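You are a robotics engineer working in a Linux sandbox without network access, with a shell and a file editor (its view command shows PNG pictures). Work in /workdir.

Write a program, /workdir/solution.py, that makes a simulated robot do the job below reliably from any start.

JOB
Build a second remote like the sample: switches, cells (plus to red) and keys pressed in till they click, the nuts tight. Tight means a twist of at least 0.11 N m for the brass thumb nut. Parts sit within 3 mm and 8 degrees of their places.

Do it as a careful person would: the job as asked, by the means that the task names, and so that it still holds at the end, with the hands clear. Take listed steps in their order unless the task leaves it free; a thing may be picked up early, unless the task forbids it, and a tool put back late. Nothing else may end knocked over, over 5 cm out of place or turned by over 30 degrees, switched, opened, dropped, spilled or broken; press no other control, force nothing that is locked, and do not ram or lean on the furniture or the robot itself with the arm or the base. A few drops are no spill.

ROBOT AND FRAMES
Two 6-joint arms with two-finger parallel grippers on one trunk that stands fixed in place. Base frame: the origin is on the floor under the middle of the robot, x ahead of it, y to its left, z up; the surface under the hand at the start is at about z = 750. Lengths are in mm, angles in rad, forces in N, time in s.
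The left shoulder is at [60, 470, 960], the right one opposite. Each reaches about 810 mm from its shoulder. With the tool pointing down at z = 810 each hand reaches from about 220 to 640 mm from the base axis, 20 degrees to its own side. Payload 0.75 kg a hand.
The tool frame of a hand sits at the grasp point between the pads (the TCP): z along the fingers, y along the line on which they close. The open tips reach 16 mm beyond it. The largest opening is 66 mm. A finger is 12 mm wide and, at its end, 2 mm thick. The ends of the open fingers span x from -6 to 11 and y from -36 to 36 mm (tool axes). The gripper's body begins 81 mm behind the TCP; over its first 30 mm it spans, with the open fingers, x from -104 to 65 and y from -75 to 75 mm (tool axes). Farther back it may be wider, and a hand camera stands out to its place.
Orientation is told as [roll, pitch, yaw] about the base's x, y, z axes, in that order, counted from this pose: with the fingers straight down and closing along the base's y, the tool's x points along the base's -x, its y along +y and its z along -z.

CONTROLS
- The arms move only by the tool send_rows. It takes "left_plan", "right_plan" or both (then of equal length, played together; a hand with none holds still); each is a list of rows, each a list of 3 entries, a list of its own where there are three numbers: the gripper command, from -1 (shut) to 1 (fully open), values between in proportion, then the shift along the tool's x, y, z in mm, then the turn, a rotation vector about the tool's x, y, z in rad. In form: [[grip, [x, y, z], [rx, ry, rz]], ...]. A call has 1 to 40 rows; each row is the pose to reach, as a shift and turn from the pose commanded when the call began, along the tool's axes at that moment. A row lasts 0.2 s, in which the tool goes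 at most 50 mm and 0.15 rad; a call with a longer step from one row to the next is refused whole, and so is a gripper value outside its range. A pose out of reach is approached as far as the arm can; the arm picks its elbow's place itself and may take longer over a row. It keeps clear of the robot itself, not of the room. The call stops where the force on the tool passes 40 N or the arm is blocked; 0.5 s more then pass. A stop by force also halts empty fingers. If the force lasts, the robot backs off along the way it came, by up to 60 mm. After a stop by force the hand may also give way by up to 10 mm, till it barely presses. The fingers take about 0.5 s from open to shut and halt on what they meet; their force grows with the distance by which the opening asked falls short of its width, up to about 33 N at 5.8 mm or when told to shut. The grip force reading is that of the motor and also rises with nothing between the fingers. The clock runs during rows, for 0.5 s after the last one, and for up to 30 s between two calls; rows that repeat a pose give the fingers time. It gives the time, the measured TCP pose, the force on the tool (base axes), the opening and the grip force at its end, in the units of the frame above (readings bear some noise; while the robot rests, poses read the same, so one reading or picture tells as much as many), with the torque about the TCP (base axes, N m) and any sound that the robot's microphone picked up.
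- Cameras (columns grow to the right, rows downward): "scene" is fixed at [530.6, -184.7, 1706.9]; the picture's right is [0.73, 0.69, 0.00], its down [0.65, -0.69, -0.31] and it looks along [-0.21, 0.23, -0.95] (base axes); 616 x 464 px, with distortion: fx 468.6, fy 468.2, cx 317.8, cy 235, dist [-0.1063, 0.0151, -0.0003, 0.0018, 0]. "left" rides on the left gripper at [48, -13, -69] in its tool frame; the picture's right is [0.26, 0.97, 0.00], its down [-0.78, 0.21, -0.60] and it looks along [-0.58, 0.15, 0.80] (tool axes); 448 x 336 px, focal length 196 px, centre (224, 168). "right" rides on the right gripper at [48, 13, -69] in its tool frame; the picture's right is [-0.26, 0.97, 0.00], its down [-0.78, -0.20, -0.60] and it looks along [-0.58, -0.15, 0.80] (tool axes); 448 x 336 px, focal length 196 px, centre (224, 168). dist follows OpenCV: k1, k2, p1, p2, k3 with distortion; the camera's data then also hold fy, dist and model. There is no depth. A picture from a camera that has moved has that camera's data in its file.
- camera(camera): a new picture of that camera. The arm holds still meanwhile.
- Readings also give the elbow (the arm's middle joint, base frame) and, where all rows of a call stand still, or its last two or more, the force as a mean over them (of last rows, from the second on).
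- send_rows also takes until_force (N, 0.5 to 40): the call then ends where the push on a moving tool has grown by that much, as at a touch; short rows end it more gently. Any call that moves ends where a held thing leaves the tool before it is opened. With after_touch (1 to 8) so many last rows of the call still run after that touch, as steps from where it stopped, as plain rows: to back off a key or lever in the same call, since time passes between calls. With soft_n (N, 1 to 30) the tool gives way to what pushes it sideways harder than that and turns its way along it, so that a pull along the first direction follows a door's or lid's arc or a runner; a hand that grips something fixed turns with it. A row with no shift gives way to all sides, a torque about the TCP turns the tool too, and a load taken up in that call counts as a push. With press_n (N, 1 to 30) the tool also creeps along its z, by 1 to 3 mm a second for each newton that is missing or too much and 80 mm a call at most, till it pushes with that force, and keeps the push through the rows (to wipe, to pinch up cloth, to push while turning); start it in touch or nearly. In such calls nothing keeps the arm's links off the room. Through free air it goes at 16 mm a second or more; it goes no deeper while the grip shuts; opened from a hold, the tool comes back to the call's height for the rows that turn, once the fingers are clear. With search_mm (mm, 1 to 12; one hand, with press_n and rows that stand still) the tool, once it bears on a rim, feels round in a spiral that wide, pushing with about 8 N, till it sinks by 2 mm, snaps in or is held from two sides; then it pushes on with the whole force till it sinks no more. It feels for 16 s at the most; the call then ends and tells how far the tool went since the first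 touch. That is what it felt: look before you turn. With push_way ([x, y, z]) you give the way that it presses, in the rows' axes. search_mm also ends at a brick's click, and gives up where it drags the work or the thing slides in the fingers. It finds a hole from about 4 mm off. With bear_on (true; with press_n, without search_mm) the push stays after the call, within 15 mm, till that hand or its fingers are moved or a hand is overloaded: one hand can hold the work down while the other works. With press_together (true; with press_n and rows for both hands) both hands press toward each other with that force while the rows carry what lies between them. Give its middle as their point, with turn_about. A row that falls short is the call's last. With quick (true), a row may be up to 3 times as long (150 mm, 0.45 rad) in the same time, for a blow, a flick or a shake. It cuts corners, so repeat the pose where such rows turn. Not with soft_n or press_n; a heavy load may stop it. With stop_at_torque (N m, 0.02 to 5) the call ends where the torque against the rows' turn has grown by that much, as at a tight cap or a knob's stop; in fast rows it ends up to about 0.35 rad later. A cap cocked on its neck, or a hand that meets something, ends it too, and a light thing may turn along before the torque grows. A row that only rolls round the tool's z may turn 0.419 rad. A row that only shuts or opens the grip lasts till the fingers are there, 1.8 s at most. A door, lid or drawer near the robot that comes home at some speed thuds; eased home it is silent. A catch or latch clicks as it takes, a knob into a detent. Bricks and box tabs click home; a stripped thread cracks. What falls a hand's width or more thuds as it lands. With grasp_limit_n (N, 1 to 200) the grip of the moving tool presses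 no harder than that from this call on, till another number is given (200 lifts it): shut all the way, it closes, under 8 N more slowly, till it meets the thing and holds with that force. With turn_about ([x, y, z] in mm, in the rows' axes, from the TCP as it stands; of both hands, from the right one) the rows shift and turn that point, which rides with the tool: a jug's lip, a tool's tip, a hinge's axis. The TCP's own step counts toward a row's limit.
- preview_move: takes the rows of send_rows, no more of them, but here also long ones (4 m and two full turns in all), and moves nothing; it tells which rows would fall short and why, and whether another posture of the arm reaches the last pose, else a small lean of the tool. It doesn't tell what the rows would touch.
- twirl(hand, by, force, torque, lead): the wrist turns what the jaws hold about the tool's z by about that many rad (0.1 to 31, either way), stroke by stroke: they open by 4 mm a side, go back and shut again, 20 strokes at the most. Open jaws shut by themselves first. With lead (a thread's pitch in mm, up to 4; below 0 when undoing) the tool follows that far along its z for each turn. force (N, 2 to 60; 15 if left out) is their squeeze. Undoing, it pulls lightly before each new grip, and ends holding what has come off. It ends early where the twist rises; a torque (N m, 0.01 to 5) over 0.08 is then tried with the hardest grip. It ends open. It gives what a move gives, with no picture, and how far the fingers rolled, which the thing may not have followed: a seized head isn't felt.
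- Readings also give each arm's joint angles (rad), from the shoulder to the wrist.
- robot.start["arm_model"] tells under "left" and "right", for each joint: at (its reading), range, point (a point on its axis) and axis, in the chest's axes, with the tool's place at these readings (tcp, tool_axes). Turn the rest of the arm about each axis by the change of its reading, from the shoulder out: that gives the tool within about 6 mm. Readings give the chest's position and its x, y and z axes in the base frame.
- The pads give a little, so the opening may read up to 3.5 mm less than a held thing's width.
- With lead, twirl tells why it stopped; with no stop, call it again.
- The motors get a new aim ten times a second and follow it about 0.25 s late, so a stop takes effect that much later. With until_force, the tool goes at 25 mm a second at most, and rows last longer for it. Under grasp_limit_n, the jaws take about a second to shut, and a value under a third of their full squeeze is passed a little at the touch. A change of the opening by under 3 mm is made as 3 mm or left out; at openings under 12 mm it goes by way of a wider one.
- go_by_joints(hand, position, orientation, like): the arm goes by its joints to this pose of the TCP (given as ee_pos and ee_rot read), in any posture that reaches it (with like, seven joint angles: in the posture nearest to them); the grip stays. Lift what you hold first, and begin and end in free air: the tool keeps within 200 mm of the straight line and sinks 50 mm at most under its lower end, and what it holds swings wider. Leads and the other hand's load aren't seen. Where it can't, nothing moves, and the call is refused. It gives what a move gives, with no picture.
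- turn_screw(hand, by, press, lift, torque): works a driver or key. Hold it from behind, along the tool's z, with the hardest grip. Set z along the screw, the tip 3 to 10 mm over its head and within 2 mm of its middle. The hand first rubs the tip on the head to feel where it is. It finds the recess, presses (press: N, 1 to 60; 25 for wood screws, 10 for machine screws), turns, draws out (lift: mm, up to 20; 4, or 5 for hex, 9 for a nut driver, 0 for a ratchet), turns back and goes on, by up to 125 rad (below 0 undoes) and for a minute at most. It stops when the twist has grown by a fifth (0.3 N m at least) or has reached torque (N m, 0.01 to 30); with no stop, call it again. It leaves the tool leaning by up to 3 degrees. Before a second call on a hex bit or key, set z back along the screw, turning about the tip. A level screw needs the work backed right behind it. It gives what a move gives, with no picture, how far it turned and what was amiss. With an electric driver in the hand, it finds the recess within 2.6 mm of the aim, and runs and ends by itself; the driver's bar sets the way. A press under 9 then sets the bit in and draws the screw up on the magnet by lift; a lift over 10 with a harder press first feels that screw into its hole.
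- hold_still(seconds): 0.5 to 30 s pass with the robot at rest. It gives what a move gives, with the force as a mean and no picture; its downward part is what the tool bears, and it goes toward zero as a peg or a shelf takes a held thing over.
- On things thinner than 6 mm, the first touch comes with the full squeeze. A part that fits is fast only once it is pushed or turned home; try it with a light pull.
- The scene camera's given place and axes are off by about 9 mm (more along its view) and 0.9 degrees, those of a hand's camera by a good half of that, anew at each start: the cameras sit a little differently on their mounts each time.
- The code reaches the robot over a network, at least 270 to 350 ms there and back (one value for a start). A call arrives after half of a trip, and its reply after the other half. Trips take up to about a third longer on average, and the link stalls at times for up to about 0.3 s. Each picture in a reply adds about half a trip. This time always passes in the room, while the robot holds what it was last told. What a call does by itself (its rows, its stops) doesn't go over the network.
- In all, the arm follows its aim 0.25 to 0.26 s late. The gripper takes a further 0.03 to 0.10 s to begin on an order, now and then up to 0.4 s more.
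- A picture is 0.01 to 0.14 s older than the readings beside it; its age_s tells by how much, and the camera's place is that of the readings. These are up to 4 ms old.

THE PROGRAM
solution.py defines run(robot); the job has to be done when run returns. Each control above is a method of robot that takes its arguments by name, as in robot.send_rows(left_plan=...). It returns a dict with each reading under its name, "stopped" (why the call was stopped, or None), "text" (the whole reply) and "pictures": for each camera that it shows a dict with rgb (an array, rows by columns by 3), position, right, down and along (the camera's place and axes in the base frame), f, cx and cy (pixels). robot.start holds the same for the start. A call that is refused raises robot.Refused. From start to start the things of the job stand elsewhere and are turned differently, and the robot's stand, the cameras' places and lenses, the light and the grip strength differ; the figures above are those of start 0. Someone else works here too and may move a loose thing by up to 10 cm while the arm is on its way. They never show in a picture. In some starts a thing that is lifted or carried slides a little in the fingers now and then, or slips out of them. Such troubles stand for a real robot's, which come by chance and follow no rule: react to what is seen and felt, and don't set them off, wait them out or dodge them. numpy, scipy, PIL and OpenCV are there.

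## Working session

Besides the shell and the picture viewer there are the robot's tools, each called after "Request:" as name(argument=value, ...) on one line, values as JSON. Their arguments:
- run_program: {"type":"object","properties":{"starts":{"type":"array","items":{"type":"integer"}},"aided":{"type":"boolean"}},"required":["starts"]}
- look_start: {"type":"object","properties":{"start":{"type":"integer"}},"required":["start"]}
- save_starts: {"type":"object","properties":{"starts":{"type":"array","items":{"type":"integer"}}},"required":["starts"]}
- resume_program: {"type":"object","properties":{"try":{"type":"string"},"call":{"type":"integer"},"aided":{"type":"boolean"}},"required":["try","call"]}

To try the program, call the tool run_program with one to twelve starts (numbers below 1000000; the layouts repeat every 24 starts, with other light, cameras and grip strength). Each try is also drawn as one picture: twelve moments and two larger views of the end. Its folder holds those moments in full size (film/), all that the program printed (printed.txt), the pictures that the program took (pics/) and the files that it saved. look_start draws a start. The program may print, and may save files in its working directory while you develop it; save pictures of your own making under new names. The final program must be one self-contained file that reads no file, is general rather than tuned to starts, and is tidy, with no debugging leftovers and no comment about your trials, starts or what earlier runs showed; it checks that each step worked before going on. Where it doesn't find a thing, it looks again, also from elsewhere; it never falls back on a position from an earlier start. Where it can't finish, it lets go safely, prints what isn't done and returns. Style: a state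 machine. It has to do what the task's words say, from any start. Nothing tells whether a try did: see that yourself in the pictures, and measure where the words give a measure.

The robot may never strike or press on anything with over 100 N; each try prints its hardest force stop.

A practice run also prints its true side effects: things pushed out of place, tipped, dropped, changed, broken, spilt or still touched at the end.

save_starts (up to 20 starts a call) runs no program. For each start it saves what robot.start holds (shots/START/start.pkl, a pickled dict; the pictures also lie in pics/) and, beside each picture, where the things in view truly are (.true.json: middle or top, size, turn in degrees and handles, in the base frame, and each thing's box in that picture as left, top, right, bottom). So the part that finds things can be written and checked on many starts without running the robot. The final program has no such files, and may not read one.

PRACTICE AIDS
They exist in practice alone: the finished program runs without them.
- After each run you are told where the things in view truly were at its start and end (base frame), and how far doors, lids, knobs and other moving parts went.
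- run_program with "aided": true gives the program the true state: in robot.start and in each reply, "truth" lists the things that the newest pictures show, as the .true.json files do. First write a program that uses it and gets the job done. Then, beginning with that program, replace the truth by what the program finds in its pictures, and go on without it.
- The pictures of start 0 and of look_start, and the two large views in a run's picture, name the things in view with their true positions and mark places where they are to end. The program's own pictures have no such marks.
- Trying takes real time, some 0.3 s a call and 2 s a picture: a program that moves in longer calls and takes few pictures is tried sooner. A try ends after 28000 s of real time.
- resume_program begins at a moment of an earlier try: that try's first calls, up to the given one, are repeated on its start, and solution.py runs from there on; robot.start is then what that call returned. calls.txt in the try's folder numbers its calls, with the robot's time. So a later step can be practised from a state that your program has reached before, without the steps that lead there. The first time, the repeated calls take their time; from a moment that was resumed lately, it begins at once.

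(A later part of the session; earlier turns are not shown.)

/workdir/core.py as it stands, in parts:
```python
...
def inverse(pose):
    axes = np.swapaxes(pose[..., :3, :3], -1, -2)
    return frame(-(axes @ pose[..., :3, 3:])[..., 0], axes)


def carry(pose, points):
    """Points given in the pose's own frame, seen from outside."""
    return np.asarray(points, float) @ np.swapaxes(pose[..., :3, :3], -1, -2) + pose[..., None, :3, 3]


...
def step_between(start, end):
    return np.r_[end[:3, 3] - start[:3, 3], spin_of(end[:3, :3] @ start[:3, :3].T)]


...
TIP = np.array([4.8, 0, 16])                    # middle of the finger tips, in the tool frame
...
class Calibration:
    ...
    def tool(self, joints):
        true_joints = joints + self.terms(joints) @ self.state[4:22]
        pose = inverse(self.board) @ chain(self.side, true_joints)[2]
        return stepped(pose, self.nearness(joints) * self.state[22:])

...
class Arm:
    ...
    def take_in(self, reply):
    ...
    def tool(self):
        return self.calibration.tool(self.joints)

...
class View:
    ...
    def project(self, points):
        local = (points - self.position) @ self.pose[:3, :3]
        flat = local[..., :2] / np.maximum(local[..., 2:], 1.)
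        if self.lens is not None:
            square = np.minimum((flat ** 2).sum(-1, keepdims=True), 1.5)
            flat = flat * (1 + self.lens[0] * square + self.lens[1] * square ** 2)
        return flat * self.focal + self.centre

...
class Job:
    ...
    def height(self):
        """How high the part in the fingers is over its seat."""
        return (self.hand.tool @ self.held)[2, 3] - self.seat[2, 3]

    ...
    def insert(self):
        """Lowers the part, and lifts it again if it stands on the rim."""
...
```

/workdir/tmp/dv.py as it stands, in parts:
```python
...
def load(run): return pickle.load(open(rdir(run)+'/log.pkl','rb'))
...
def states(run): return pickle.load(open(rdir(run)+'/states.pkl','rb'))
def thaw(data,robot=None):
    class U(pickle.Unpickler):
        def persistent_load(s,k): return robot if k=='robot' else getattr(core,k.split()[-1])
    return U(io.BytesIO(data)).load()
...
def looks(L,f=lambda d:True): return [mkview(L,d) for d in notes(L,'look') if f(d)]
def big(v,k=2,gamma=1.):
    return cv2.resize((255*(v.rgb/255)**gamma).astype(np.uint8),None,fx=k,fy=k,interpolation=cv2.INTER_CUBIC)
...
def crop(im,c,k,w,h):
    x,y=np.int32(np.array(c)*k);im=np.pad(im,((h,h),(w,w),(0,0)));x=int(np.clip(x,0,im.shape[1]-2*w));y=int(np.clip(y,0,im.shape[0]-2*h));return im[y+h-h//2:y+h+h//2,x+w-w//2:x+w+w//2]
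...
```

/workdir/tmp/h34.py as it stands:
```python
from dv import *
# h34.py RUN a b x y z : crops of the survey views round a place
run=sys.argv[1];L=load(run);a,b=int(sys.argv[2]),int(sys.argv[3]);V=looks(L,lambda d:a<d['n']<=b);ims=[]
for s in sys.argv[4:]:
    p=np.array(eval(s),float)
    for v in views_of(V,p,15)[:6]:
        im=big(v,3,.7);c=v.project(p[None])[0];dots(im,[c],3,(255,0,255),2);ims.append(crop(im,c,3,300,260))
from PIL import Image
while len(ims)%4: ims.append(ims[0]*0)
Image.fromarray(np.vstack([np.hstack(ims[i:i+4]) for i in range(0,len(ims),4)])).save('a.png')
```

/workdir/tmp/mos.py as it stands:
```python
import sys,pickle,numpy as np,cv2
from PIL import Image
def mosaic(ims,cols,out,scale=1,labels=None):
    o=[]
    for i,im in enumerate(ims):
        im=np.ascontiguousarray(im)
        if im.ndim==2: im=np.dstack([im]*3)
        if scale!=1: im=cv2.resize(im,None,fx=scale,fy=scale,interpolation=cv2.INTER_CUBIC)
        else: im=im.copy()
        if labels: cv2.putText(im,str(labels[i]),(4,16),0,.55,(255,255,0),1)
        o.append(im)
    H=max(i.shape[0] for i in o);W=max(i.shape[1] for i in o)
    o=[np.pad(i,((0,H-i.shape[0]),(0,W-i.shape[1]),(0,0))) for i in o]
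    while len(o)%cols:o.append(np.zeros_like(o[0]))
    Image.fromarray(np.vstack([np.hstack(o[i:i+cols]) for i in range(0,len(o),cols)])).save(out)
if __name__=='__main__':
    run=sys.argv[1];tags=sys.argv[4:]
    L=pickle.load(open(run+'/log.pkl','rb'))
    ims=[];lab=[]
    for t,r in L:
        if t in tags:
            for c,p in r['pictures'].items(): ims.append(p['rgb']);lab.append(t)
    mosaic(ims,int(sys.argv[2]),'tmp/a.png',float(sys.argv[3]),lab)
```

Request:
run_program(starts=[116,102,105,113,106,99,25,26])

```text
start 116: the program ran to its end; ended at 924 s after 376 calls; force stops 0; side effects: rm switch3 on the floor; picture: runs/024_start116/film.png
truly, at the start (base frame, mm): clear key plate middle [384.0, 30.0, 770.0], turned -90.0 degrees; key switch middle [449.0, 163.0, 755.0], turned 100.0 degrees; key switch middle [413.0, 283.0, 764.0], turned -161.0 degrees; key switch middle [350.0, 418.0, 764.0], turned 19.0 degrees; key switch middle [213.0, 521.0, 761.0], turned -180.0 degrees; key switch middle [444.0, 237.0, 759.0], turned -7.0 degrees; key switch middle [442.0, 327.0, 760.0], turned 0.0 degrees; key switch middle [255.0, 253.0, 764.0], turned 150.0 degrees; key switch middle [446.0, 439.0, 755.0], turned -169.0 degrees; orange cell middle [389.0, -115.0, 766.0], turned -90.0 degrees; orange cell middle [341.0, -115.0, 766.0], turned -90.0 degrees; brass thumb nut middle [226.0, -148.0, 766.0], turned 84.0 degrees; brass thumb nut middle [301.0, -180.0, 760.0], turned -178.0 degrees; blue rocker key middle [451.0, -104.0, 758.0], turned -62.0 degrees; red rocker key middle [270.0, 18.0, 768.0], turned 93.0 degrees; green rocker key middle [318.0, -39.0, 768.0], turned 44.0 degrees
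truly, at the end (base frame, mm): clear key plate middle [350.0, 247.0, 790.0], turned -90.0 degrees; key switch middle [449.0, 163.0, 755.0], turned 100.0 degrees; key switch middle [333.0, 196.0, 778.0], turned -90.0 degrees; key switch middle [350.0, 418.0, 764.0], turned 21.0 degrees; key switch middle [444.0, 237.0, 759.0], turned -7.0 degrees; key switch middle [442.0, 327.0, 760.0], turned 0.0 degrees; key switch middle [255.0, 253.0, 764.0], turned 151.0 degrees; key switch middle [446.0, 439.0, 755.0], turned -169.0 degrees; orange cell middle [294.0, 280.0, 777.0], turned -89.0 degrees; orange cell middle [295.0, 212.0, 776.0], turned -88.0 degrees; brass thumb nut middle [226.0, -148.0, 766.0], turned 84.0 degrees; brass thumb nut middle [301.0, -180.0, 760.0], turned -178.0 degrees; blue rocker key middle [451.0, -104.0, 758.0], turned -62.0 degrees; red rocker key middle [270.0, 18.0, 768.0], turned 93.0 degrees; green rocker key middle [318.0, -39.0, 768.0], turned 44.0 degrees; black rocker key middle [236.0, 187.0, 768.0], turned 71.0 degrees
doubtful [(array([ 141., -360.,   -1.]), np.float64(0.19)), (array([-108.,  -91.,   -4.]), np.float64(0.2)), (array([-108.,  332.,   -4.]), np.float64(0.21)), (array([120., -13.,   1.]), np.float64(0.25))]
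[219] poke: the cell does not click in
drag from [13.21 -9.26] to [  5.21 -37.26]
now [  6.59 -34.97] 0.0003068801708405341
The remote is built.

start 102: the program ran to its end; ended at 872 s after 390 calls; force stops 0; side effects: none; picture: runs/024_start102/film.png
truly, at the start (base frame, mm): clear key plate middle [384.0, -120.0, 770.0], turned -90.0 degrees; key switch middle [439.0, 208.0, 758.0], turned -2.0 degrees; key switch middle [452.0, 67.0, 755.0], turned -176.0 degrees; key switch middle [444.0, 257.0, 755.0], turned -164.0 degrees; key switch middle [241.0, 51.0, 764.0], turned -49.0 degrees; key switch middle [243.0, 390.0, 764.0], turned 46.0 degrees; key switch middle [443.0, 125.0, 755.0], turned 160.0 degrees; key switch middle [245.0, 334.0, 764.0], turned 176.0 degrees; key switch middle [238.0, 296.0, 764.0], turned 107.0 degrees; orange cell middle [389.0, -265.0, 766.0], turned -90.0 degrees; orange cell middle [341.0, -265.0, 766.0], turned -90.0 degrees; brass thumb nut middle [208.0, -50.0, 760.0], turned -91.0 degrees; brass thumb nut middle [284.0, -60.0, 766.0], turned 171.0 degrees; blue rocker key middle [272.0, -97.0, 768.0], turned -79.0 degrees; red rocker key middle [277.0, 278.0, 768.0], turned -175.0 degrees; green rocker key middle [454.0, -63.0, 758.0], turned 0.0 degrees
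truly, at the end (base frame, mm): clear key plate middle [348.0, 99.0, 790.0], turned -90.0 degrees; key switch middle [331.0, 47.0, 778.0], turned -89.0 degrees; key switch middle [452.0, 67.0, 755.0], turned -176.0 degrees; key switch middle [444.0, 257.0, 755.0], turned -164.0 degrees; key switch middle [241.0, 51.0, 764.0], turned -51.0 degrees; key switch middle [243.0, 390.0, 764.0], turned 49.0 degrees; key switch middle [443.0, 125.0, 755.0], turned 160.0 degrees; key switch middle [245.0, 334.0, 764.0], turned 175.0 degrees; key switch middle [238.0, 296.0, 764.0], turned 110.0 degrees; orange cell middle [293.0, 132.0, 777.0], turned -88.0 degrees; orange cell middle [293.0, 64.0, 777.0], turned -91.0 degrees; brass thumb nut middle [208.0, -50.0, 760.0], turned -91.0 degrees; brass thumb nut middle [284.0, -60.0, 766.0], turned 171.0 degrees; blue rocker key middle [272.0, -97.0, 768.0], turned -79.0 degrees; red rocker key middle [277.0, 278.0, 768.0], turned -175.0 degrees; green rocker key middle [454.0, -63.0, 758.0], turned 0.0 degrees
doubtful [(array([114., 108.,  -1.]), np.float64(0.15))]
[195] poke: the cell does not click in
[237] poke: the cell does not click in
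drag from [ 6.2  -0.48] to [ -5.8  -36.48]
now [ -5.63 -36.27] -0.019959022157848134
The remote is built.

start 105: the program ran to its end; ended at 530 s after 218 calls; force stops 0; side effects: none; picture: runs/024_start105/film.png
truly, at the start (base frame, mm): clear key plate middle [384.0, -120.0, 770.0], turned -90.0 degrees; key switch middle [433.0, 209.0, 763.0], turned 0.0 degrees; key switch middle [241.0, 40.0, 764.0], turned 21.0 degrees; key switch middle [373.0, -13.0, 764.0], turned 83.0 degrees; key switch middle [228.0, 93.0, 764.0], turned -158.0 degrees; key switch middle [228.0, 279.0, 764.0], turned 6.0 degrees; key switch middle [229.0, 168.0, 764.0], turned 129.0 degrees; key switch middle [368.0, 256.0, 764.0], turned -2.0 degrees; key switch middle [424.0, 156.0, 764.0], turned -15.0 degrees; orange cell middle [389.0, -265.0, 766.0], turned -90.0 degrees; orange cell middle [341.0, -265.0, 766.0], turned -90.0 degrees; brass thumb nut middle [280.0, -295.0, 766.0], turned -111.0 degrees; brass thumb nut middle [325.0, -180.0, 766.0], turned 109.0 degrees; blue rocker key middle [442.0, 27.0, 764.0], turned -82.0 degrees; red rocker key middle [245.0, -64.0, 768.0], turned -114.0 degrees; green rocker key middle [242.0, -188.0, 768.0], turned -177.0 degrees
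truly, at the end (base frame, mm): clear key plate middle [332.0, 96.0, 790.0], turned -92.0 degrees; key switch middle [433.0, 209.0, 763.0], turned 0.0 degrees; key switch middle [241.0, 40.0, 764.0], turned 24.0 degrees; key switch middle [373.0, -13.0, 764.0], turned 89.0 degrees; key switch middle [228.0, 93.0, 764.0], turned -160.0 degrees; key switch middle [228.0, 279.0, 764.0], turned 8.0 degrees; key switch middle [229.0, 168.0, 764.0], turned 131.0 degrees; key switch middle [367.0, 256.0, 764.0], turned -1.0 degrees; key switch middle [424.0, 156.0, 764.0], turned -15.0 degrees; orange cell middle [279.0, 132.0, 776.0], turned -91.0 degrees; orange cell middle [276.0, 64.0, 776.0], turned -94.0 degrees; brass thumb nut middle [280.0, -295.0, 766.0], turned -111.0 degrees; brass thumb nut middle [325.0, -180.0, 766.0], turned 109.0 degrees; blue rocker key middle [443.0, 27.0, 764.0], turned -82.0 degrees; red rocker key middle [245.0, -64.0, 768.0], turned -114.0 degrees; green rocker key middle [242.0, -188.0, 768.0], turned -177.0 degrees
doubtful []
drag from [5.21 0.38] to [-10.79  -3.62]
now [-7.2  -2.88] -0.03695224849034601
The remote is built.

start 113: the program ran to its end; ended at 912 s after 413 calls; force stops 0; side effects: none; picture: runs/024_start113/film.png
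truly, at the start (base frame, mm): clear key plate middle [434.0, -170.0, 770.0], turned -90.0 degrees; key switch middle [483.0, 261.0, 763.0], turned 0.0 degrees; key switch middle [265.0, 187.0, 762.0], turned -180.0 degrees; key switch middle [495.0, 3.0, 759.0], turned -13.0 degrees; key switch middle [444.0, 170.0, 764.0], turned -78.0 degrees; key switch middle [277.0, 219.0, 764.0], turned 162.0 degrees; key switch middle [298.0, 302.0, 764.0], turned 21.0 degrees; key switch middle [361.0, 209.0, 764.0], turned 11.0 degrees; orange cell middle [439.0, -315.0, 766.0], turned -90.0 degrees; orange cell middle [391.0, -315.0, 766.0], turned -90.0 degrees; brass thumb nut middle [476.0, -49.0, 766.0], turned 65.0 degrees; brass thumb nut middle [363.0, -248.0, 766.0], turned 111.0 degrees; blue rocker key middle [360.0, -343.0, 768.0], turned 3.0 degrees; red rocker key middle [278.0, 57.0, 768.0], turned -40.0 degrees; green rocker key middle [271.0, -167.0, 768.0], turned -161.0 degrees; black rocker key middle [282.0, -333.0, 768.0], turned 66.0 degrees
truly, at the end (base frame, mm): clear key plate middle [398.0, 49.0, 790.0], turned -90.0 degrees; key switch middle [485.0, 261.0, 762.0], turned 0.0 degrees; key switch middle [263.0, 187.0, 762.0], turned -180.0 degrees; key switch middle [495.0, 5.0, 755.0], turned 135.0 degrees; key switch middle [444.0, 170.0, 764.0], turned -82.0 degrees; key switch middle [277.0, 218.0, 764.0], turned 162.0 degrees; key switch middle [298.0, 302.0, 764.0], turned 24.0 degrees; key switch middle [496.0, 299.0, 755.0], turned -163.0 degrees; key switch middle [361.0, 209.0, 764.0], turned 13.0 degrees; orange cell middle [343.0, 83.0, 776.0], turned -89.0 degrees; orange cell middle [342.0, 15.0, 776.0], turned -92.0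 degrees; brass thumb nut middle [476.0, -49.0, 766.0], turned 65.0 degrees; brass thumb nut middle [363.0, -248.0, 766.0], turned 111.0 degrees; blue rocker key middle [360.0, -343.0, 768.0], turned 3.0 degrees; red rocker key middle [278.0, 57.0, 768.0], turned -40.0 degrees; green rocker key middle [271.0, -167.0, 768.0], turned -161.0 degrees
doubtful []
[130] poke: the cell does not click in
[176] poke: the cell does not click in
[276] poke: the cell does not click in
[306] tilt_in: the cell does not go in
drag from [  2.61 -13.37] to [-13.39 -37.37]
now [-12.14 -35.72] 0.019664721934740087
The remote is built.

start 106: the program ran to its end; ended at 1001 s after 450 calls; force stops 1, the hardest at 40 N; side effects: none; picture: runs/024_start106/film.png
truly, at the start (base frame, mm): clear key plate middle [534.0, -120.0, 770.0], turned -90.0 degrees; key switch middle [370.0, 380.0, 764.0], turned -160.0 degrees; key switch middle [492.0, 301.0, 764.0], turned -97.0 degrees; key switch middle [577.0, 132.0, 764.0], turned 21.0 degrees; key switch middle [409.0, 200.0, 764.0], turned -178.0 degrees; key switch middle [374.0, 98.0, 764.0], turned 179.0 degrees; key switch middle [351.0, 348.0, 755.0], turned -176.0 degrees; key switch middle [370.0, 256.0, 764.0], turned -176.0 degrees; key switch middle [433.0, 261.0, 764.0], turned -17.0 degrees; orange cell middle [539.0, -265.0, 766.0], turned -90.0 degrees; orange cell middle [491.0, -265.0, 766.0], turned -90.0 degrees; brass thumb nut middle [376.0, -247.0, 766.0], turned -96.0 degrees; brass thumb nut middle [524.0, -334.0, 757.0], turned -102.0 degrees; blue rocker key middle [420.0, -311.0, 768.0], turned -147.0 degrees; red rocker key middle [436.0, -36.0, 768.0], turned -90.0 degrees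; green rocker key middle [374.0, 1.0, 768.0], turned -36.0 degrees
truly, at the end (base frame, mm): clear key plate middle [499.0, 99.0, 790.0], turned -90.0 degrees; key switch middle [370.0, 379.0, 764.0], turned -160.0 degrees; key switch middle [492.0, 301.0, 764.0], turned -101.0 degrees; key switch middle [577.0, 132.0, 764.0], turned 21.0 degrees; key switch middle [408.0, 200.0, 764.0], turned 179.0 degrees; key switch middle [374.0, 98.0, 764.0], turned 178.0 degrees; key switch middle [351.0, 348.0, 755.0], turned -176.0 degrees; key switch middle [370.0, 256.0, 764.0], turned -176.0 degrees; key switch middle [433.0, 261.0, 764.0], turned -17.0 degrees; orange cell middle [443.0, 133.0, 777.0], turned -88.0 degrees; orange cell middle [443.0, 65.0, 776.0], turned -89.0 degrees; brass thumb nut middle [376.0, -247.0, 766.0], turned -96.0 degrees; brass thumb nut middle [524.0, -334.0, 757.0], turned -102.0 degrees; blue rocker key middle [420.0, -311.0, 768.0], turned -147.0 degrees; red rocker key middle [436.0, -36.0, 768.0], turned -90.0 degrees; green rocker key middle [374.0, 1.0, 768.0], turned -36.0 degrees
doubtful []
[150] tilt_in: the cell does not go in
[183] tilt_in: the cell does not go in
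[230] poke: the left arm was stopped in row 2 (left hand): the force on the tool passed its limit at 40 N (the readings are from after the stop);
[353] poke: the cell does not click in
drag from [3.67 3.39] to [-16.33 -28.61]
now [-16.1 -29. ] 0.005458156432229841
The remote is built.

start 99: the program ran to its end; ended at 1155 s after 521 calls; force stops 0; side effects: none; picture: runs/024_start99/film.png
truly, at the start (base frame, mm): clear key plate middle [534.0, 30.0, 770.0], turned -90.0 degrees; key switch middle [607.0, 227.0, 755.0], turned 171.0 degrees; key switch middle [373.0, 164.0, 764.0], turned 154.0 degrees; key switch middle [487.0, 377.0, 764.0], turned 113.0 degrees; key switch middle [374.0, 281.0, 764.0], turned 179.0 degrees; key switch middle [368.0, 465.0, 764.0], turned 178.0 degrees; key switch middle [379.0, 370.0, 764.0], turned -159.0 degrees; key switch middle [430.0, 377.0, 764.0], turned 175.0 degrees; key switch middle [395.0, 509.0, 764.0], turned 173.0 degrees; orange cell middle [539.0, -115.0, 766.0], turned -90.0 degrees; orange cell middle [491.0, -115.0, 766.0], turned -90.0 degrees; brass thumb nut middle [591.0, -160.0, 757.0], turned -125.0 degrees; brass thumb nut middle [381.0, -76.0, 766.0], turned 85.0 degrees; blue rocker key middle [399.0, 72.0, 768.0], turned 34.0 degrees; red rocker key middle [451.0, 93.0, 768.0], turned -170.0 degrees; green rocker key middle [439.0, -89.0, 768.0], turned 71.0 degrees
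truly, at the end (base frame, mm): clear key plate middle [479.0, 217.0, 790.0], turned -91.0 degrees; key switch middle [607.0, 227.0, 755.0], turned 171.0 degrees; key switch middle [373.0, 164.0, 764.0], turned 154.0 degrees; key switch middle [487.0, 377.0, 764.0], turned 118.0 degrees; key switch middle [374.0, 281.0, 764.0], turned 178.0 degrees; key switch middle [368.0, 465.0, 764.0], turned 178.0 degrees; key switch middle [379.0, 370.0, 764.0], turned -162.0 degrees; key switch middle [430.0, 377.0, 764.0], turned 175.0 degrees; key switch middle [395.0, 509.0, 764.0], turned 173.0 degrees; orange cell middle [425.0, 253.0, 777.0], turned -89.0 degrees; orange cell middle [424.0, 185.0, 777.0], turned -89.0 degrees; brass thumb nut middle [591.0, -160.0, 757.0], turned -125.0 degrees; brass thumb nut middle [381.0, -76.0, 766.0], turned 85.0 degrees; blue rocker key middle [399.0, 72.0, 768.0], turned 33.0 degrees; red rocker key middle [451.0, 93.0, 768.0], turned -170.0 degrees; green rocker key middle [439.0, -89.0, 768.0], turned 71.0 degrees
doubtful []
[143] poke: the cell does not click in
[254] poke: the cell does not click in
drag from [10.74  3.1 ] to [ -9.26 -32.9 ]
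now [ -9.09 -31.81] -0.024607126673073874
[339] check_plate: the case is not where it was
[399] choose: no plate is in sight
[462] choose: no plate is in sight
[521] choose: no plate is in sight

start 25: the program ran to its end; ended at 740 s after 338 calls; force stops 0; side effects: rm switch0 on the floor; picture: runs/024_start25/film.png
truly, at the start (base frame, mm): clear key plate middle [384.0, -120.0, 770.0], turned -90.0 degrees; key switch middle [211.0, -32.0, 761.0], turned -180.0 degrees; key switch middle [224.0, 231.0, 764.0], turned -172.0 degrees; key switch middle [224.0, 341.0, 764.0], turned 146.0 degrees; key switch middle [296.0, -43.0, 764.0], turned 30.0 degrees; key switch middle [282.0, 266.0, 764.0], turned 139.0 degrees; key switch middle [401.0, 234.0, 764.0], turned -95.0 degrees; key switch middle [248.0, 97.0, 764.0], turned -148.0 degrees; key switch middle [245.0, 182.0, 764.0], turned -143.0 degrees; orange cell middle [389.0, -265.0, 766.0], turned -90.0 degrees; orange cell middle [341.0, -265.0, 766.0], turned -90.0 degrees; brass thumb nut middle [221.0, -293.0, 766.0], turned 106.0 degrees; brass thumb nut middle [289.0, -232.0, 766.0], turned -167.0 degrees; blue rocker key middle [256.0, -112.0, 768.0], turned -145.0 degrees; red rocker key middle [229.0, 48.0, 768.0], turned -48.0 degrees; green rocker key middle [439.0, -285.0, 759.0], turned -176.0 degrees
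truly, at the end (base frame, mm): clear key plate middle [349.0, 99.0, 790.0], turned -90.0 degrees; key switch middle [224.0, 231.0, 764.0], turned -173.0 degrees; key switch middle [224.0, 340.0, 764.0], turned 146.0 degrees; key switch middle [296.0, -43.0, 764.0], turned 33.0 degrees; key switch middle [282.0, 266.0, 764.0], turned 140.0 degrees; key switch middle [401.0, 234.0, 764.0], turned -98.0 degrees; key switch middle [248.0, 97.0, 764.0], turned -151.0 degrees; key switch middle [245.0, 182.0, 764.0], turned -146.0 degrees; orange cell middle [294.0, 133.0, 776.0], turned -90.0 degrees; orange cell middle [294.0, 65.0, 776.0], turned -89.0 degrees; brass thumb nut middle [221.0, -293.0, 766.0], turned 106.0 degrees; brass thumb nut middle [289.0, -232.0, 766.0], turned -167.0 degrees; blue rocker key middle [256.0, -112.0, 768.0], turned -145.0 degrees; red rocker key middle [229.0, 48.0, 768.0], turned -48.0 degrees; green rocker key middle [439.0, -285.0, 759.0], turned -176.0 degrees; black rocker key middle [249.0, -171.0, 768.0], turned 93.0 degrees
doubtful []
[133] poke: the cell does not click in
[233] poke: the cell does not click in
drag from [ 5.01 -1.35] to [ -2.99 -29.35]
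now [  0.37 -31.08] -0.05020452092516876
The remote is built.

start 26: the program ran to its end; ended at 854 s after 365 calls; force stops 0; side effects: none; picture: runs/024_start26/film.png
truly, at the start (base frame, mm): clear key plate middle [434.0, -170.0, 770.0], turned -90.0 degrees; key switch middle [505.0, 267.0, 755.0], turned 14.0 degrees; key switch middle [477.0, 165.0, 764.0], turned -25.0 degrees; key switch middle [496.0, -18.0, 759.0], turned 6.0 degrees; key switch middle [290.0, 108.0, 764.0], turned -16.0 degrees; key switch middle [277.0, 340.0, 764.0], turned -165.0 degrees; key switch middle [287.0, 257.0, 764.0], turned -87.0 degrees; key switch middle [416.0, 185.0, 764.0], turned 81.0 degrees; key switch middle [273.0, 179.0, 764.0], turned 144.0 degrees; orange cell middle [439.0, -315.0, 766.0], turned -90.0 degrees; orange cell middle [391.0, -315.0, 766.0], turned -90.0 degrees; brass thumb nut middle [452.0, -366.0, 766.0], turned 81.0 degrees; brass thumb nut middle [369.0, -233.0, 766.0], turned 32.0 degrees; blue rocker key middle [368.0, -178.0, 768.0], turned 57.0 degrees; red rocker key middle [486.0, 88.0, 766.0], turned -87.0 degrees; green rocker key middle [385.0, -379.0, 765.0], turned -145.0 degrees
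truly, at the end (base frame, mm): clear key plate middle [398.0, 48.0, 790.0], turned -90.0 degrees; key switch middle [505.0, 267.0, 755.0], turned 14.0 degrees; key switch middle [477.0, 165.0, 764.0], turned -25.0 degrees; key switch middle [496.0, -18.0, 759.0], turned 6.0 degrees; key switch middle [290.0, 108.0, 764.0], turned -16.0 degrees; key switch middle [277.0, 340.0, 764.0], turned -166.0 degrees; key switch middle [287.0, 257.0, 764.0], turned -91.0 degrees; key switch middle [416.0, 185.0, 764.0], turned 84.0 degrees; key switch middle [273.0, 179.0, 764.0], turned 145.0 degrees; orange cell middle [342.0, 81.0, 776.0], turned -91.0 degrees; orange cell middle [342.0, 13.0, 776.0], turned -91.0 degrees; brass thumb nut middle [452.0, -366.0, 766.0], turned 81.0 degrees; brass thumb nut middle [369.0, -233.0, 766.0], turned 32.0 degrees; blue rocker key middle [368.0, -178.0, 768.0], turned 57.0 degrees; red rocker key middle [487.0, 88.0, 765.0], turned -88.0 degrees; green rocker key middle [385.0, -381.0, 764.0], turned -143.0 degrees
doubtful []
[124] poke: the cell does not click in
[168] poke: the cell does not click in
[275] poke: the cell does not click in
drag from [ 0.32 -9.99] to [-11.68 -37.99]
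now [ -9.86 -36.46] 0.015363156081623678
The remote is built.
```

```bash
cd /workdir; cat > tmp/h32.py <<'E'
from dv import *
for run in sorted(glob.glob(f'/workdir/runs/{sys.argv[1]}*')):
    run=run.split('/')[-1];S=states(run);L=load(run);R=[e for e in L[1:] if e[0]!='note']
    for i,(n,st,d) in enumerate(S[:-2]):
        if st=='tilt_in':
            j=thaw(d);h=j.hand;c=j.bench.case.pose;out=[]
            for m in range(n,S[i+1][0]):
                h.take_in(R[m][2]);W=inverse(c)@h.tool@j.held
                out.append('%.1f/%.1f/%.2f/%d'%(W[1,3]-j.seat[1,3],W[2,3]-j.seat[2,3],W[2,0],h.force[2]))
            end=next((m for m in range(i+1,len(S)) if S[m][1] in('record','recover')),-1)
            z=[]
            if S[i+2][1]=='poke':
                for m in range(S[i+2][0],S[i+3][0]):
                    if R[m][0]=='send_rows':
                        h.take_in(R[m][2])
                        if h.force[2]>8: z.append(carry(h.tool,[TIP])[0,2])
            print(run[9:],n,h.name[0],'PLUS ' if W[2,0]>0 else 'minus',' '.join(out[-4:]),'dx %.1f'%(W[0,3]-j.seat[0,3]),S[end][1],np.round(z[:1],1))
E
python3 tmp/h32.py 024
```

```text
102 174 r minus 2.5/15.4/-0.10/0 2.4/13.0/-0.10/-1 -7.8/9.5/-0.05/5 -8.0/5.2/-0.06/6 dx -1.0 recover [30.3]
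102 216 l PLUS  -2.5/17.5/0.10/-1 -3.1/12.8/0.10/0 7.0/7.4/0.06/5 dx -0.2 recover [30.8]
102 258 l minus 1.8/11.6/-0.10/0 3.1/13.8/-0.10/0 3.2/13.6/-0.10/0 -9.0/7.9/-0.05/5 dx 1.0 record []
102 319 l PLUS  -2.3/15.7/0.10/-1 -3.6/13.0/0.10/-1 8.7/5.2/0.05/4 dx 0.1 record []
105 101 r minus 2.1/14.9/-0.10/-1 4.4/15.6/-0.11/0 2.5/12.7/-0.10/-1 -9.4/6.3/-0.05/4 dx -0.5 record [23.2]
105 158 l PLUS  -3.9/17.4/0.11/0 -3.7/16.8/0.10/0 -2.9/12.6/0.10/0 8.6/5.7/0.05/3 dx 0.6 record []
106 141 l minus 3.4/11.6/-0.10/-1 3.2/12.0/-0.10/0 -7.5/12.6/-0.05/6 -8.8/11.6/-0.04/7 dx 4.0 recover []
106 177 l PLUS  -2.8/11.9/0.10/0 -2.4/12.4/0.10/-1 5.0/10.3/0.06/6 4.3/9.6/0.07/6 dx 1.4 recover []
106 209 l minus 2.8/17.5/-0.10/0 2.9/13.1/-0.10/0 -6.8/9.7/-0.05/7 -7.0/7.5/-0.04/6 dx 2.1 recover [30.7]
106 254 l PLUS  -3.2/15.2/0.10/0 -3.4/13.8/0.10/-1 -3.9/13.9/0.10/-1 8.0/7.2/0.05/4 dx -2.0 record [23.3]
106 331 l minus 2.0/14.7/-0.10/0 3.3/12.5/-0.10/0 -8.3/10.0/-0.04/7 -8.3/7.1/-0.04/6 dx 2.3 recover [30.6]
106 372 l PLUS  -4.1/12.2/0.10/0 -2.1/12.8/0.10/-1 -2.4/12.2/0.10/0 8.3/5.7/0.05/4 dx -2.4 record []
113 111 r minus 3.6/16.2/-0.10/0 3.4/12.7/-0.10/0 -6.2/9.5/-0.06/5 -5.3/7.5/-0.06/5 dx 1.7 recover [29.9]
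113 150 l PLUS  -1.1/11.6/0.09/0 -2.4/12.4/0.10/0 5.9/9.9/0.05/5 5.6/8.1/0.05/5 dx 1.1 recover [30.6]
113 198 r minus 2.9/16.2/-0.10/-1 3.5/14.4/-0.10/0 3.0/11.9/-0.10/-1 -9.0/6.8/-0.05/4 dx -0.8 record []
113 255 r minus 3.4/16.7/-0.10/0 2.8/11.4/-0.10/-1 2.8/12.5/-0.10/0 -7.8/7.9/-0.06/5 dx -0.2 recover [31.]
113 299 l minus 1.7/12.9/-0.10/-1 2.6/13.1/-0.10/-1 -9.8/10.3/-0.04/6 -10.7/9.2/-0.04/6 dx 2.8 recover []
113 331 l PLUS  -2.9/11.5/0.10/-1 -2.1/12.0/0.10/-1 -2.5/12.4/0.10/0 8.0/6.5/0.05/2 dx 0.2 record [23.4]
116 201 l minus 3.4/16.7/-0.10/0 3.2/12.8/-0.10/-1 -9.8/8.0/-0.04/7 dx 1.5 recover [30.9]
116 243 l PLUS  -3.7/13.9/0.10/0 -2.8/13.3/0.10/0 -2.4/12.7/0.10/-1 8.9/5.9/0.05/4 dx 0.7 record []
116 305 l minus 3.5/17.3/-0.10/0 3.7/13.6/-0.10/0 -10.5/7.8/-0.04/12 dx 2.7 record []
25 110 r minus 4.0/17.2/-0.10/-1 2.1/12.1/-0.09/-1 3.9/12.4/-0.10/0 -7.7/8.2/-0.05/4 dx -0.2 recover [30.4]
25 152 l PLUS  -3.4/15.1/0.10/0 -3.2/16.0/0.10/0 -3.4/12.6/0.10/-1 10.1/5.4/0.04/4 dx -1.9 record [23.4]
25 211 l minus 3.5/11.7/-0.10/-1 2.7/12.9/-0.10/0 -9.9/10.2/-0.04/7 -9.8/7.3/-0.04/7 dx 2.6 recover [30.6]
25 253 l PLUS  -1.9/13.5/0.10/-1 -1.7/13.3/0.10/0 -2.3/12.9/0.10/-1 7.0/5.9/0.05/4 dx -0.1 record [23.4]
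26 103 r minus 3.9/15.8/-0.10/0 2.5/12.8/-0.10/0 -5.9/8.5/-0.05/4 -5.4/6.5/-0.06/5 dx -1.0 recover [30.4]
26 147 l PLUS  -4.1/17.9/0.10/0 -2.5/12.4/0.10/0 4.7/9.5/0.06/6 4.4/7.3/0.06/5 dx 0.3 recover [30.2]
26 193 r minus 3.3/12.4/-0.10/-1 2.5/11.9/-0.10/0 3.3/12.6/-0.10/0 -10.2/6.1/-0.04/4 dx -1.0 record [23.2]
26 253 l PLUS  -2.2/11.4/0.10/0 -3.0/11.6/0.10/0 -4.1/13.6/0.10/0 7.4/7.9/0.05/5 dx -0.7 recover [30.4]
26 293 l minus 3.5/12.0/-0.10/0 3.0/12.1/-0.10/-1 3.6/12.5/-0.10/-1 -8.7/6.4/-0.04/3 dx 0.4 record [23.5]
99 123 l minus 3.0/11.8/-0.10/0 3.0/12.3/-0.10/0 -7.5/9.0/-0.04/7 -7.8/7.9/-0.04/6 dx 1.2 recover [30.7]
99 168 l PLUS  -2.3/16.0/0.10/0 -2.8/12.5/0.10/0 8.4/5.3/0.05/4 dx -0.7 record []
99 230 l minus 3.3/15.0/-0.10/0 2.9/12.5/-0.10/-1 -7.1/8.5/-0.05/7 -7.3/7.8/-0.04/7 dx 1.6 recover [30.9]
99 276 l PLUS  -4.6/17.2/0.10/0 -2.4/16.2/0.10/0 -2.6/12.7/0.10/0 8.6/6.0/0.05/3 dx -0.1 record []
```

```bash
cd /workdir; cat > tmp/h39.py <<'E'
from dv import *
ims=[];lab=[]
for a in sys.argv[1:]:
    run,n=a.split(':');run='024_start'+run;S=states(run);L=load(run);i=next(i for i,s in enumerate(S) if s[0]==int(n) and s[1]=='tilt_in')
    V=looks(L,lambda d:S[i+2][0]<d['n']<=S[i+3][0]);j=thaw(S[i][2])
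    for v in V:
        im=big(v,2.5,.8);ims.append(crop(im,v.project((v.d['case']@j.seat)[:3,3]+6*Z),2.5,370,330));lab.append(a)
mosaic(ims,4,'tmp/a.png',labels=lab)
E
python3 tmp/h39.py 102:174 102:216 113:111 113:150 99:123 26:253 25:211 116:201
```

```text
(no output)
```

View /workdir/tmp/a.png

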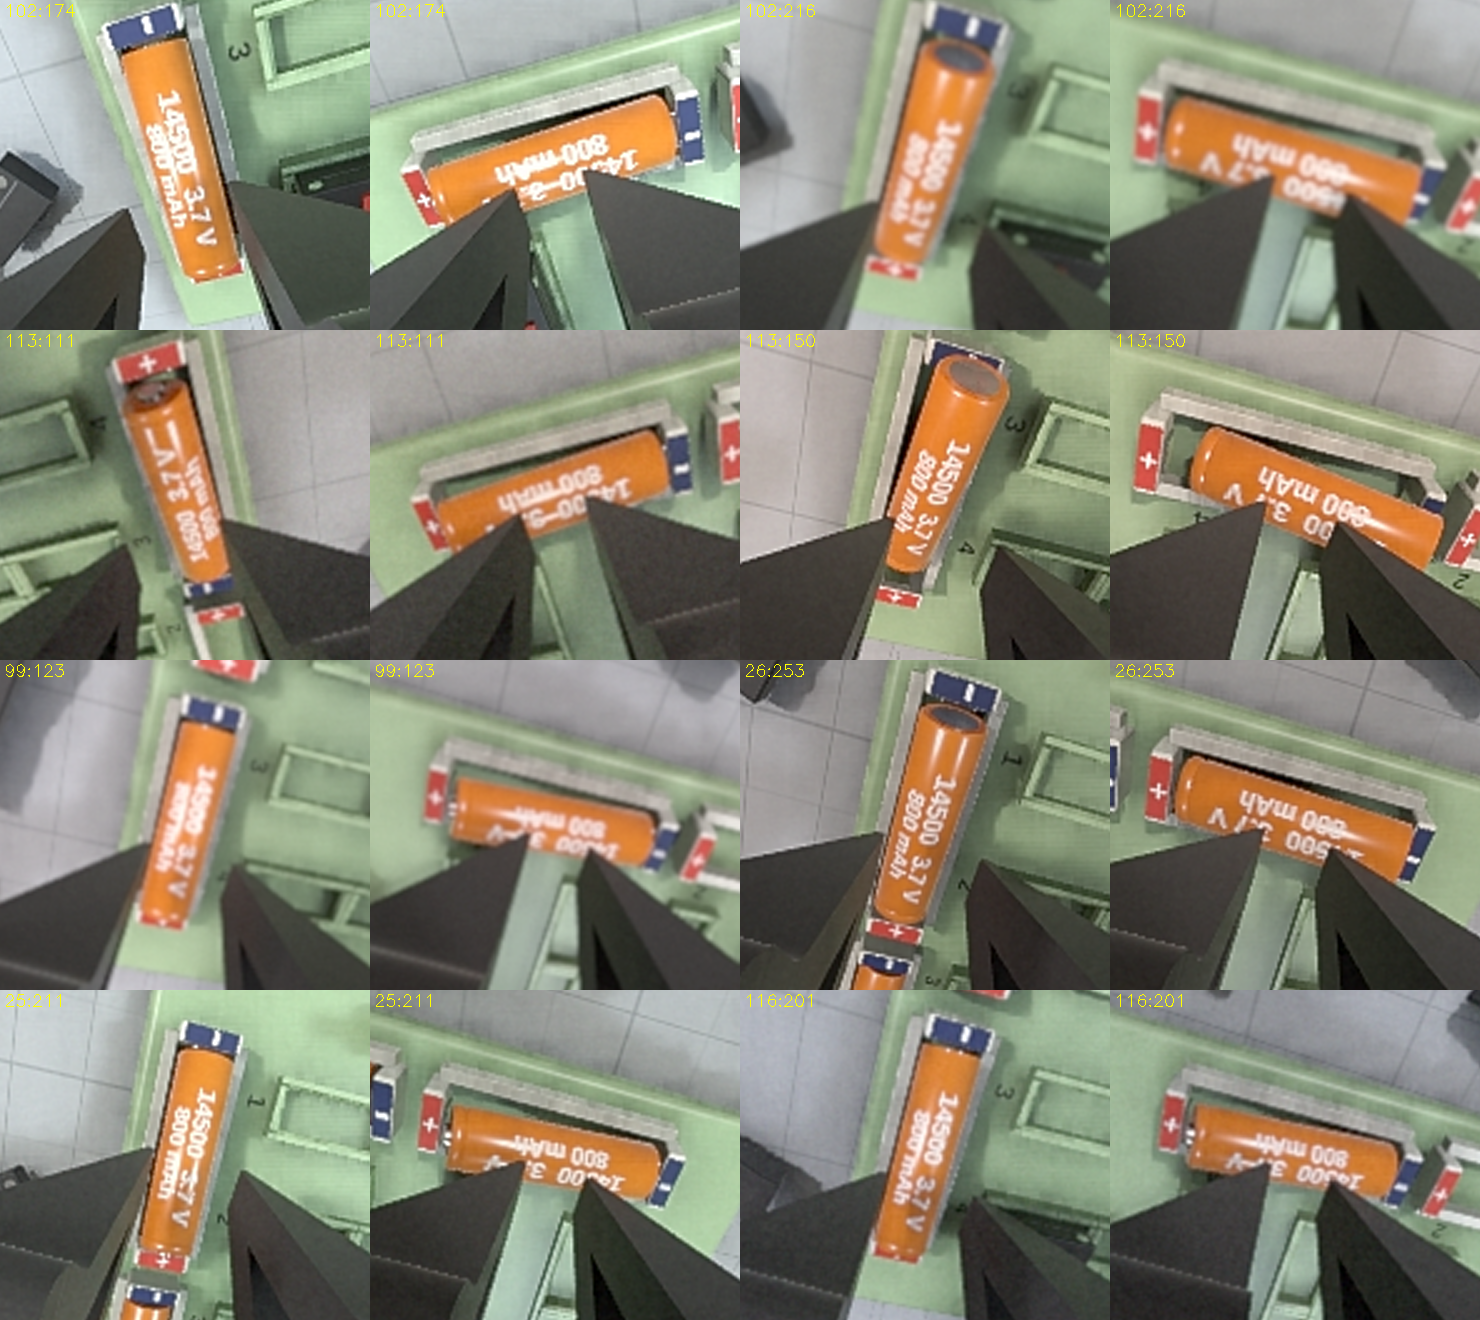

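```bash
cd /workdir; cat > tmp/h36.py <<'E'
from dv import *
for run in sorted(glob.glob(f'/workdir/runs/{sys.argv[1]}*')):
    run=run.split('/')[-1];S=states(run);L=load(run)
    for i,(n,st,d) in enumerate(S[:-4]):
        if st=='tilt_in' and S[i+2][1]=='poke':
            c0=thaw(d).bench.case.pose;j=thaw(S[i+1][2]);W=j.hand.tool@j.held
            V=looks(L,lambda d:S[i+2][0]<d['n']<=S[i+3][0]);case=V[-1].d['case'];P1=inverse(case)@W;s=np.sign(W[2,0])
            print(run[9:],n,j.hand.name[0],'PLUS ' if s>0 else 'minus','overlap %.1f dx %.1f yaw %.3f h %.1f'%(s*(P1[1,3]-j.seat[1,3]),P1[0,3]-j.seat[0,3],P1[0,0],j.height()),'case moved',step_between(c0,case)[[0,1,5]].round(2),S[i+3][1],flush=True)
E
python3 tmp/h36.py 024
```

```text
102 174 r minus overlap 0.8 dx 0.3 yaw -0.018 h 5.2 case moved [-2.05 -6.32  0.02] recover
102 216 l PLUS  overlap 0.9 dx -0.1 yaw 0.017 h 7.4 case moved [ 0.36  5.49 -0.01] recover
102 258 l minus overlap 0.4 dx -0.0 yaw -0.024 h 7.9 case moved [ 0.06 -7.58  0.03] record
102 319 l PLUS  overlap -1.3 dx 0.3 yaw 0.023 h 5.2 case moved [-1.29  8.97 -0.03] record
105 101 r minus overlap -0.1 dx 0.8 yaw -0.029 h 6.3 case moved [-2.21 -8.43  0.03] record
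105 158 l PLUS  overlap -2.4 dx 0.6 yaw 0.038 h 5.7 case moved [-1.32  9.69 -0.03] record
106 209 l minus overlap 4.5 dx 1.6 yaw -0.002 h 7.5 case moved [ 0.33 -2.24  0.01] recover
106 254 l PLUS  overlap -0.3 dx -0.1 yaw 0.025 h 7.2 case moved [-1.29  7.47 -0.02] record
106 331 l minus overlap 0.8 dx 1.8 yaw -0.017 h 7.1 case moved [ 0.94 -6.91  0.01] recover
106 372 l PLUS  overlap -0.4 dx -0.4 yaw 0.019 h 5.7 case moved [-2.74  8.11 -0.02] record
113 111 r minus overlap 1.2 dx 1.7 yaw -0.008 h 7.5 case moved [-0.3  -3.77  0.01] recover
113 150 l PLUS  overlap 2.8 dx 1.2 yaw 0.005 h 8.1 case moved [ 0.08  2.52 -0.01] recover
113 198 r minus overlap -0.8 dx 0.3 yaw -0.022 h 6.8 case moved [-1.92 -8.79  0.03] record
113 255 r minus overlap 5.0 dx 1.2 yaw 0.001 h 7.9 case moved [-1.31 -2.8   0.  ] recover
113 331 l PLUS  overlap -0.1 dx 0.0 yaw 0.026 h 6.5 case moved [-1.03  7.17 -0.02] record
116 201 l minus overlap 0.7 dx -0.3 yaw -0.021 h 8.0 case moved [ 1.09 -8.2   0.02] recover
116 243 l PLUS  overlap -0.6 dx 0.9 yaw 0.035 h 5.9 case moved [ 0.66  8.26 -0.03] record
116 305 l minus overlap 0.6 dx 2.0 yaw -0.026 h 7.8 case moved [ 1.26 -9.17  0.02] record
25 110 r minus overlap 0.5 dx 0.8 yaw -0.012 h 8.2 case moved [-1.43 -6.64  0.01] recover
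25 152 l PLUS  overlap 0.2 dx -0.0 yaw 0.041 h 5.4 case moved [-0.85  8.39 -0.04] record
25 211 l minus overlap 0.4 dx 1.0 yaw -0.017 h 7.3 case moved [ 2.01 -8.87  0.02] recover
25 253 l PLUS  overlap -0.2 dx -0.1 yaw 0.016 h 5.9 case moved [-0.5   6.63 -0.02] record
26 103 r minus overlap 1.4 dx -0.2 yaw -0.001 h 6.5 case moved [-1.04 -3.76  0.01] recover
26 147 l PLUS  overlap 0.6 dx 0.9 yaw 0.006 h 7.3 case moved [-0.37  3.53 -0.01] recover
26 193 r minus overlap 1.5 dx -0.5 yaw -0.026 h 6.1 case moved [-1.48 -7.7   0.03] record
26 253 l PLUS  overlap 0.5 dx -0.2 yaw 0.012 h 7.9 case moved [-1.08  6.24 -0.01] recover
26 293 l minus overlap -0.6 dx 0.7 yaw -0.035 h 6.4 case moved [ 0.86 -8.01  0.03] record
99 123 l minus overlap 1.2 dx -0.2 yaw -0.022 h 7.9 case moved [ 0.7  -5.78  0.02] recover
99 168 l PLUS  overlap 0.9 dx 1.0 yaw 0.027 h 5.3 case moved [-1.05  6.46 -0.03] record
99 230 l minus overlap 3.4 dx 1.3 yaw -0.016 h 7.8 case moved [ 0.67 -3.52  0.01] recover
99 276 l PLUS  overlap -1.8 dx -0.1 yaw 0.035 h 6.0 case moved [-1.08  9.2  -0.03] record
```

```bash
cd /workdir; python3 - <<'E'
import sys;sys.path.insert(0,'tmp')
from dv import *
for run in sorted(glob.glob('runs/02[34]_*')):
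    L=load(run[5:]);n=0;st='';o=[]
    for e in L[1:]:
        if e[0]=='note':
            if e[1]=='state': st=e[2][1]
            continue
        n+=1;h=e[2].get('heard')
        if h and h!='snap': o.append((n,st,e[2].get('t'),h))
    print(run,o)
E
python3 tmp/h34.py 024_start25 0 400 "(-113,-132,2)"
```

```text
runs/023_start102 []
runs/023_start105 []
runs/023_start106 []
runs/023_start108 []
runs/023_start112 []
runs/023_start113 []
runs/023_start116 []
runs/023_start99 [(904, 'aim', 1895.8, 'pop'), (923, 'insert', 1925.9, 'pop'), (936, 'recover', 1946.5, 'pop')]
runs/024_start102 []
runs/024_start105 []
runs/024_start106 [(250, 'aim', 568.2, 'pop')]
runs/024_start113 []
runs/024_start116 [(371, 'check_case', 913.6, 'thud'), (372, 'check_case', 914.6, 'thud')]
runs/024_start25 [(154, 'tilt_in', 344.9, 'thud')]
runs/024_start26 []
runs/024_start99 []
```

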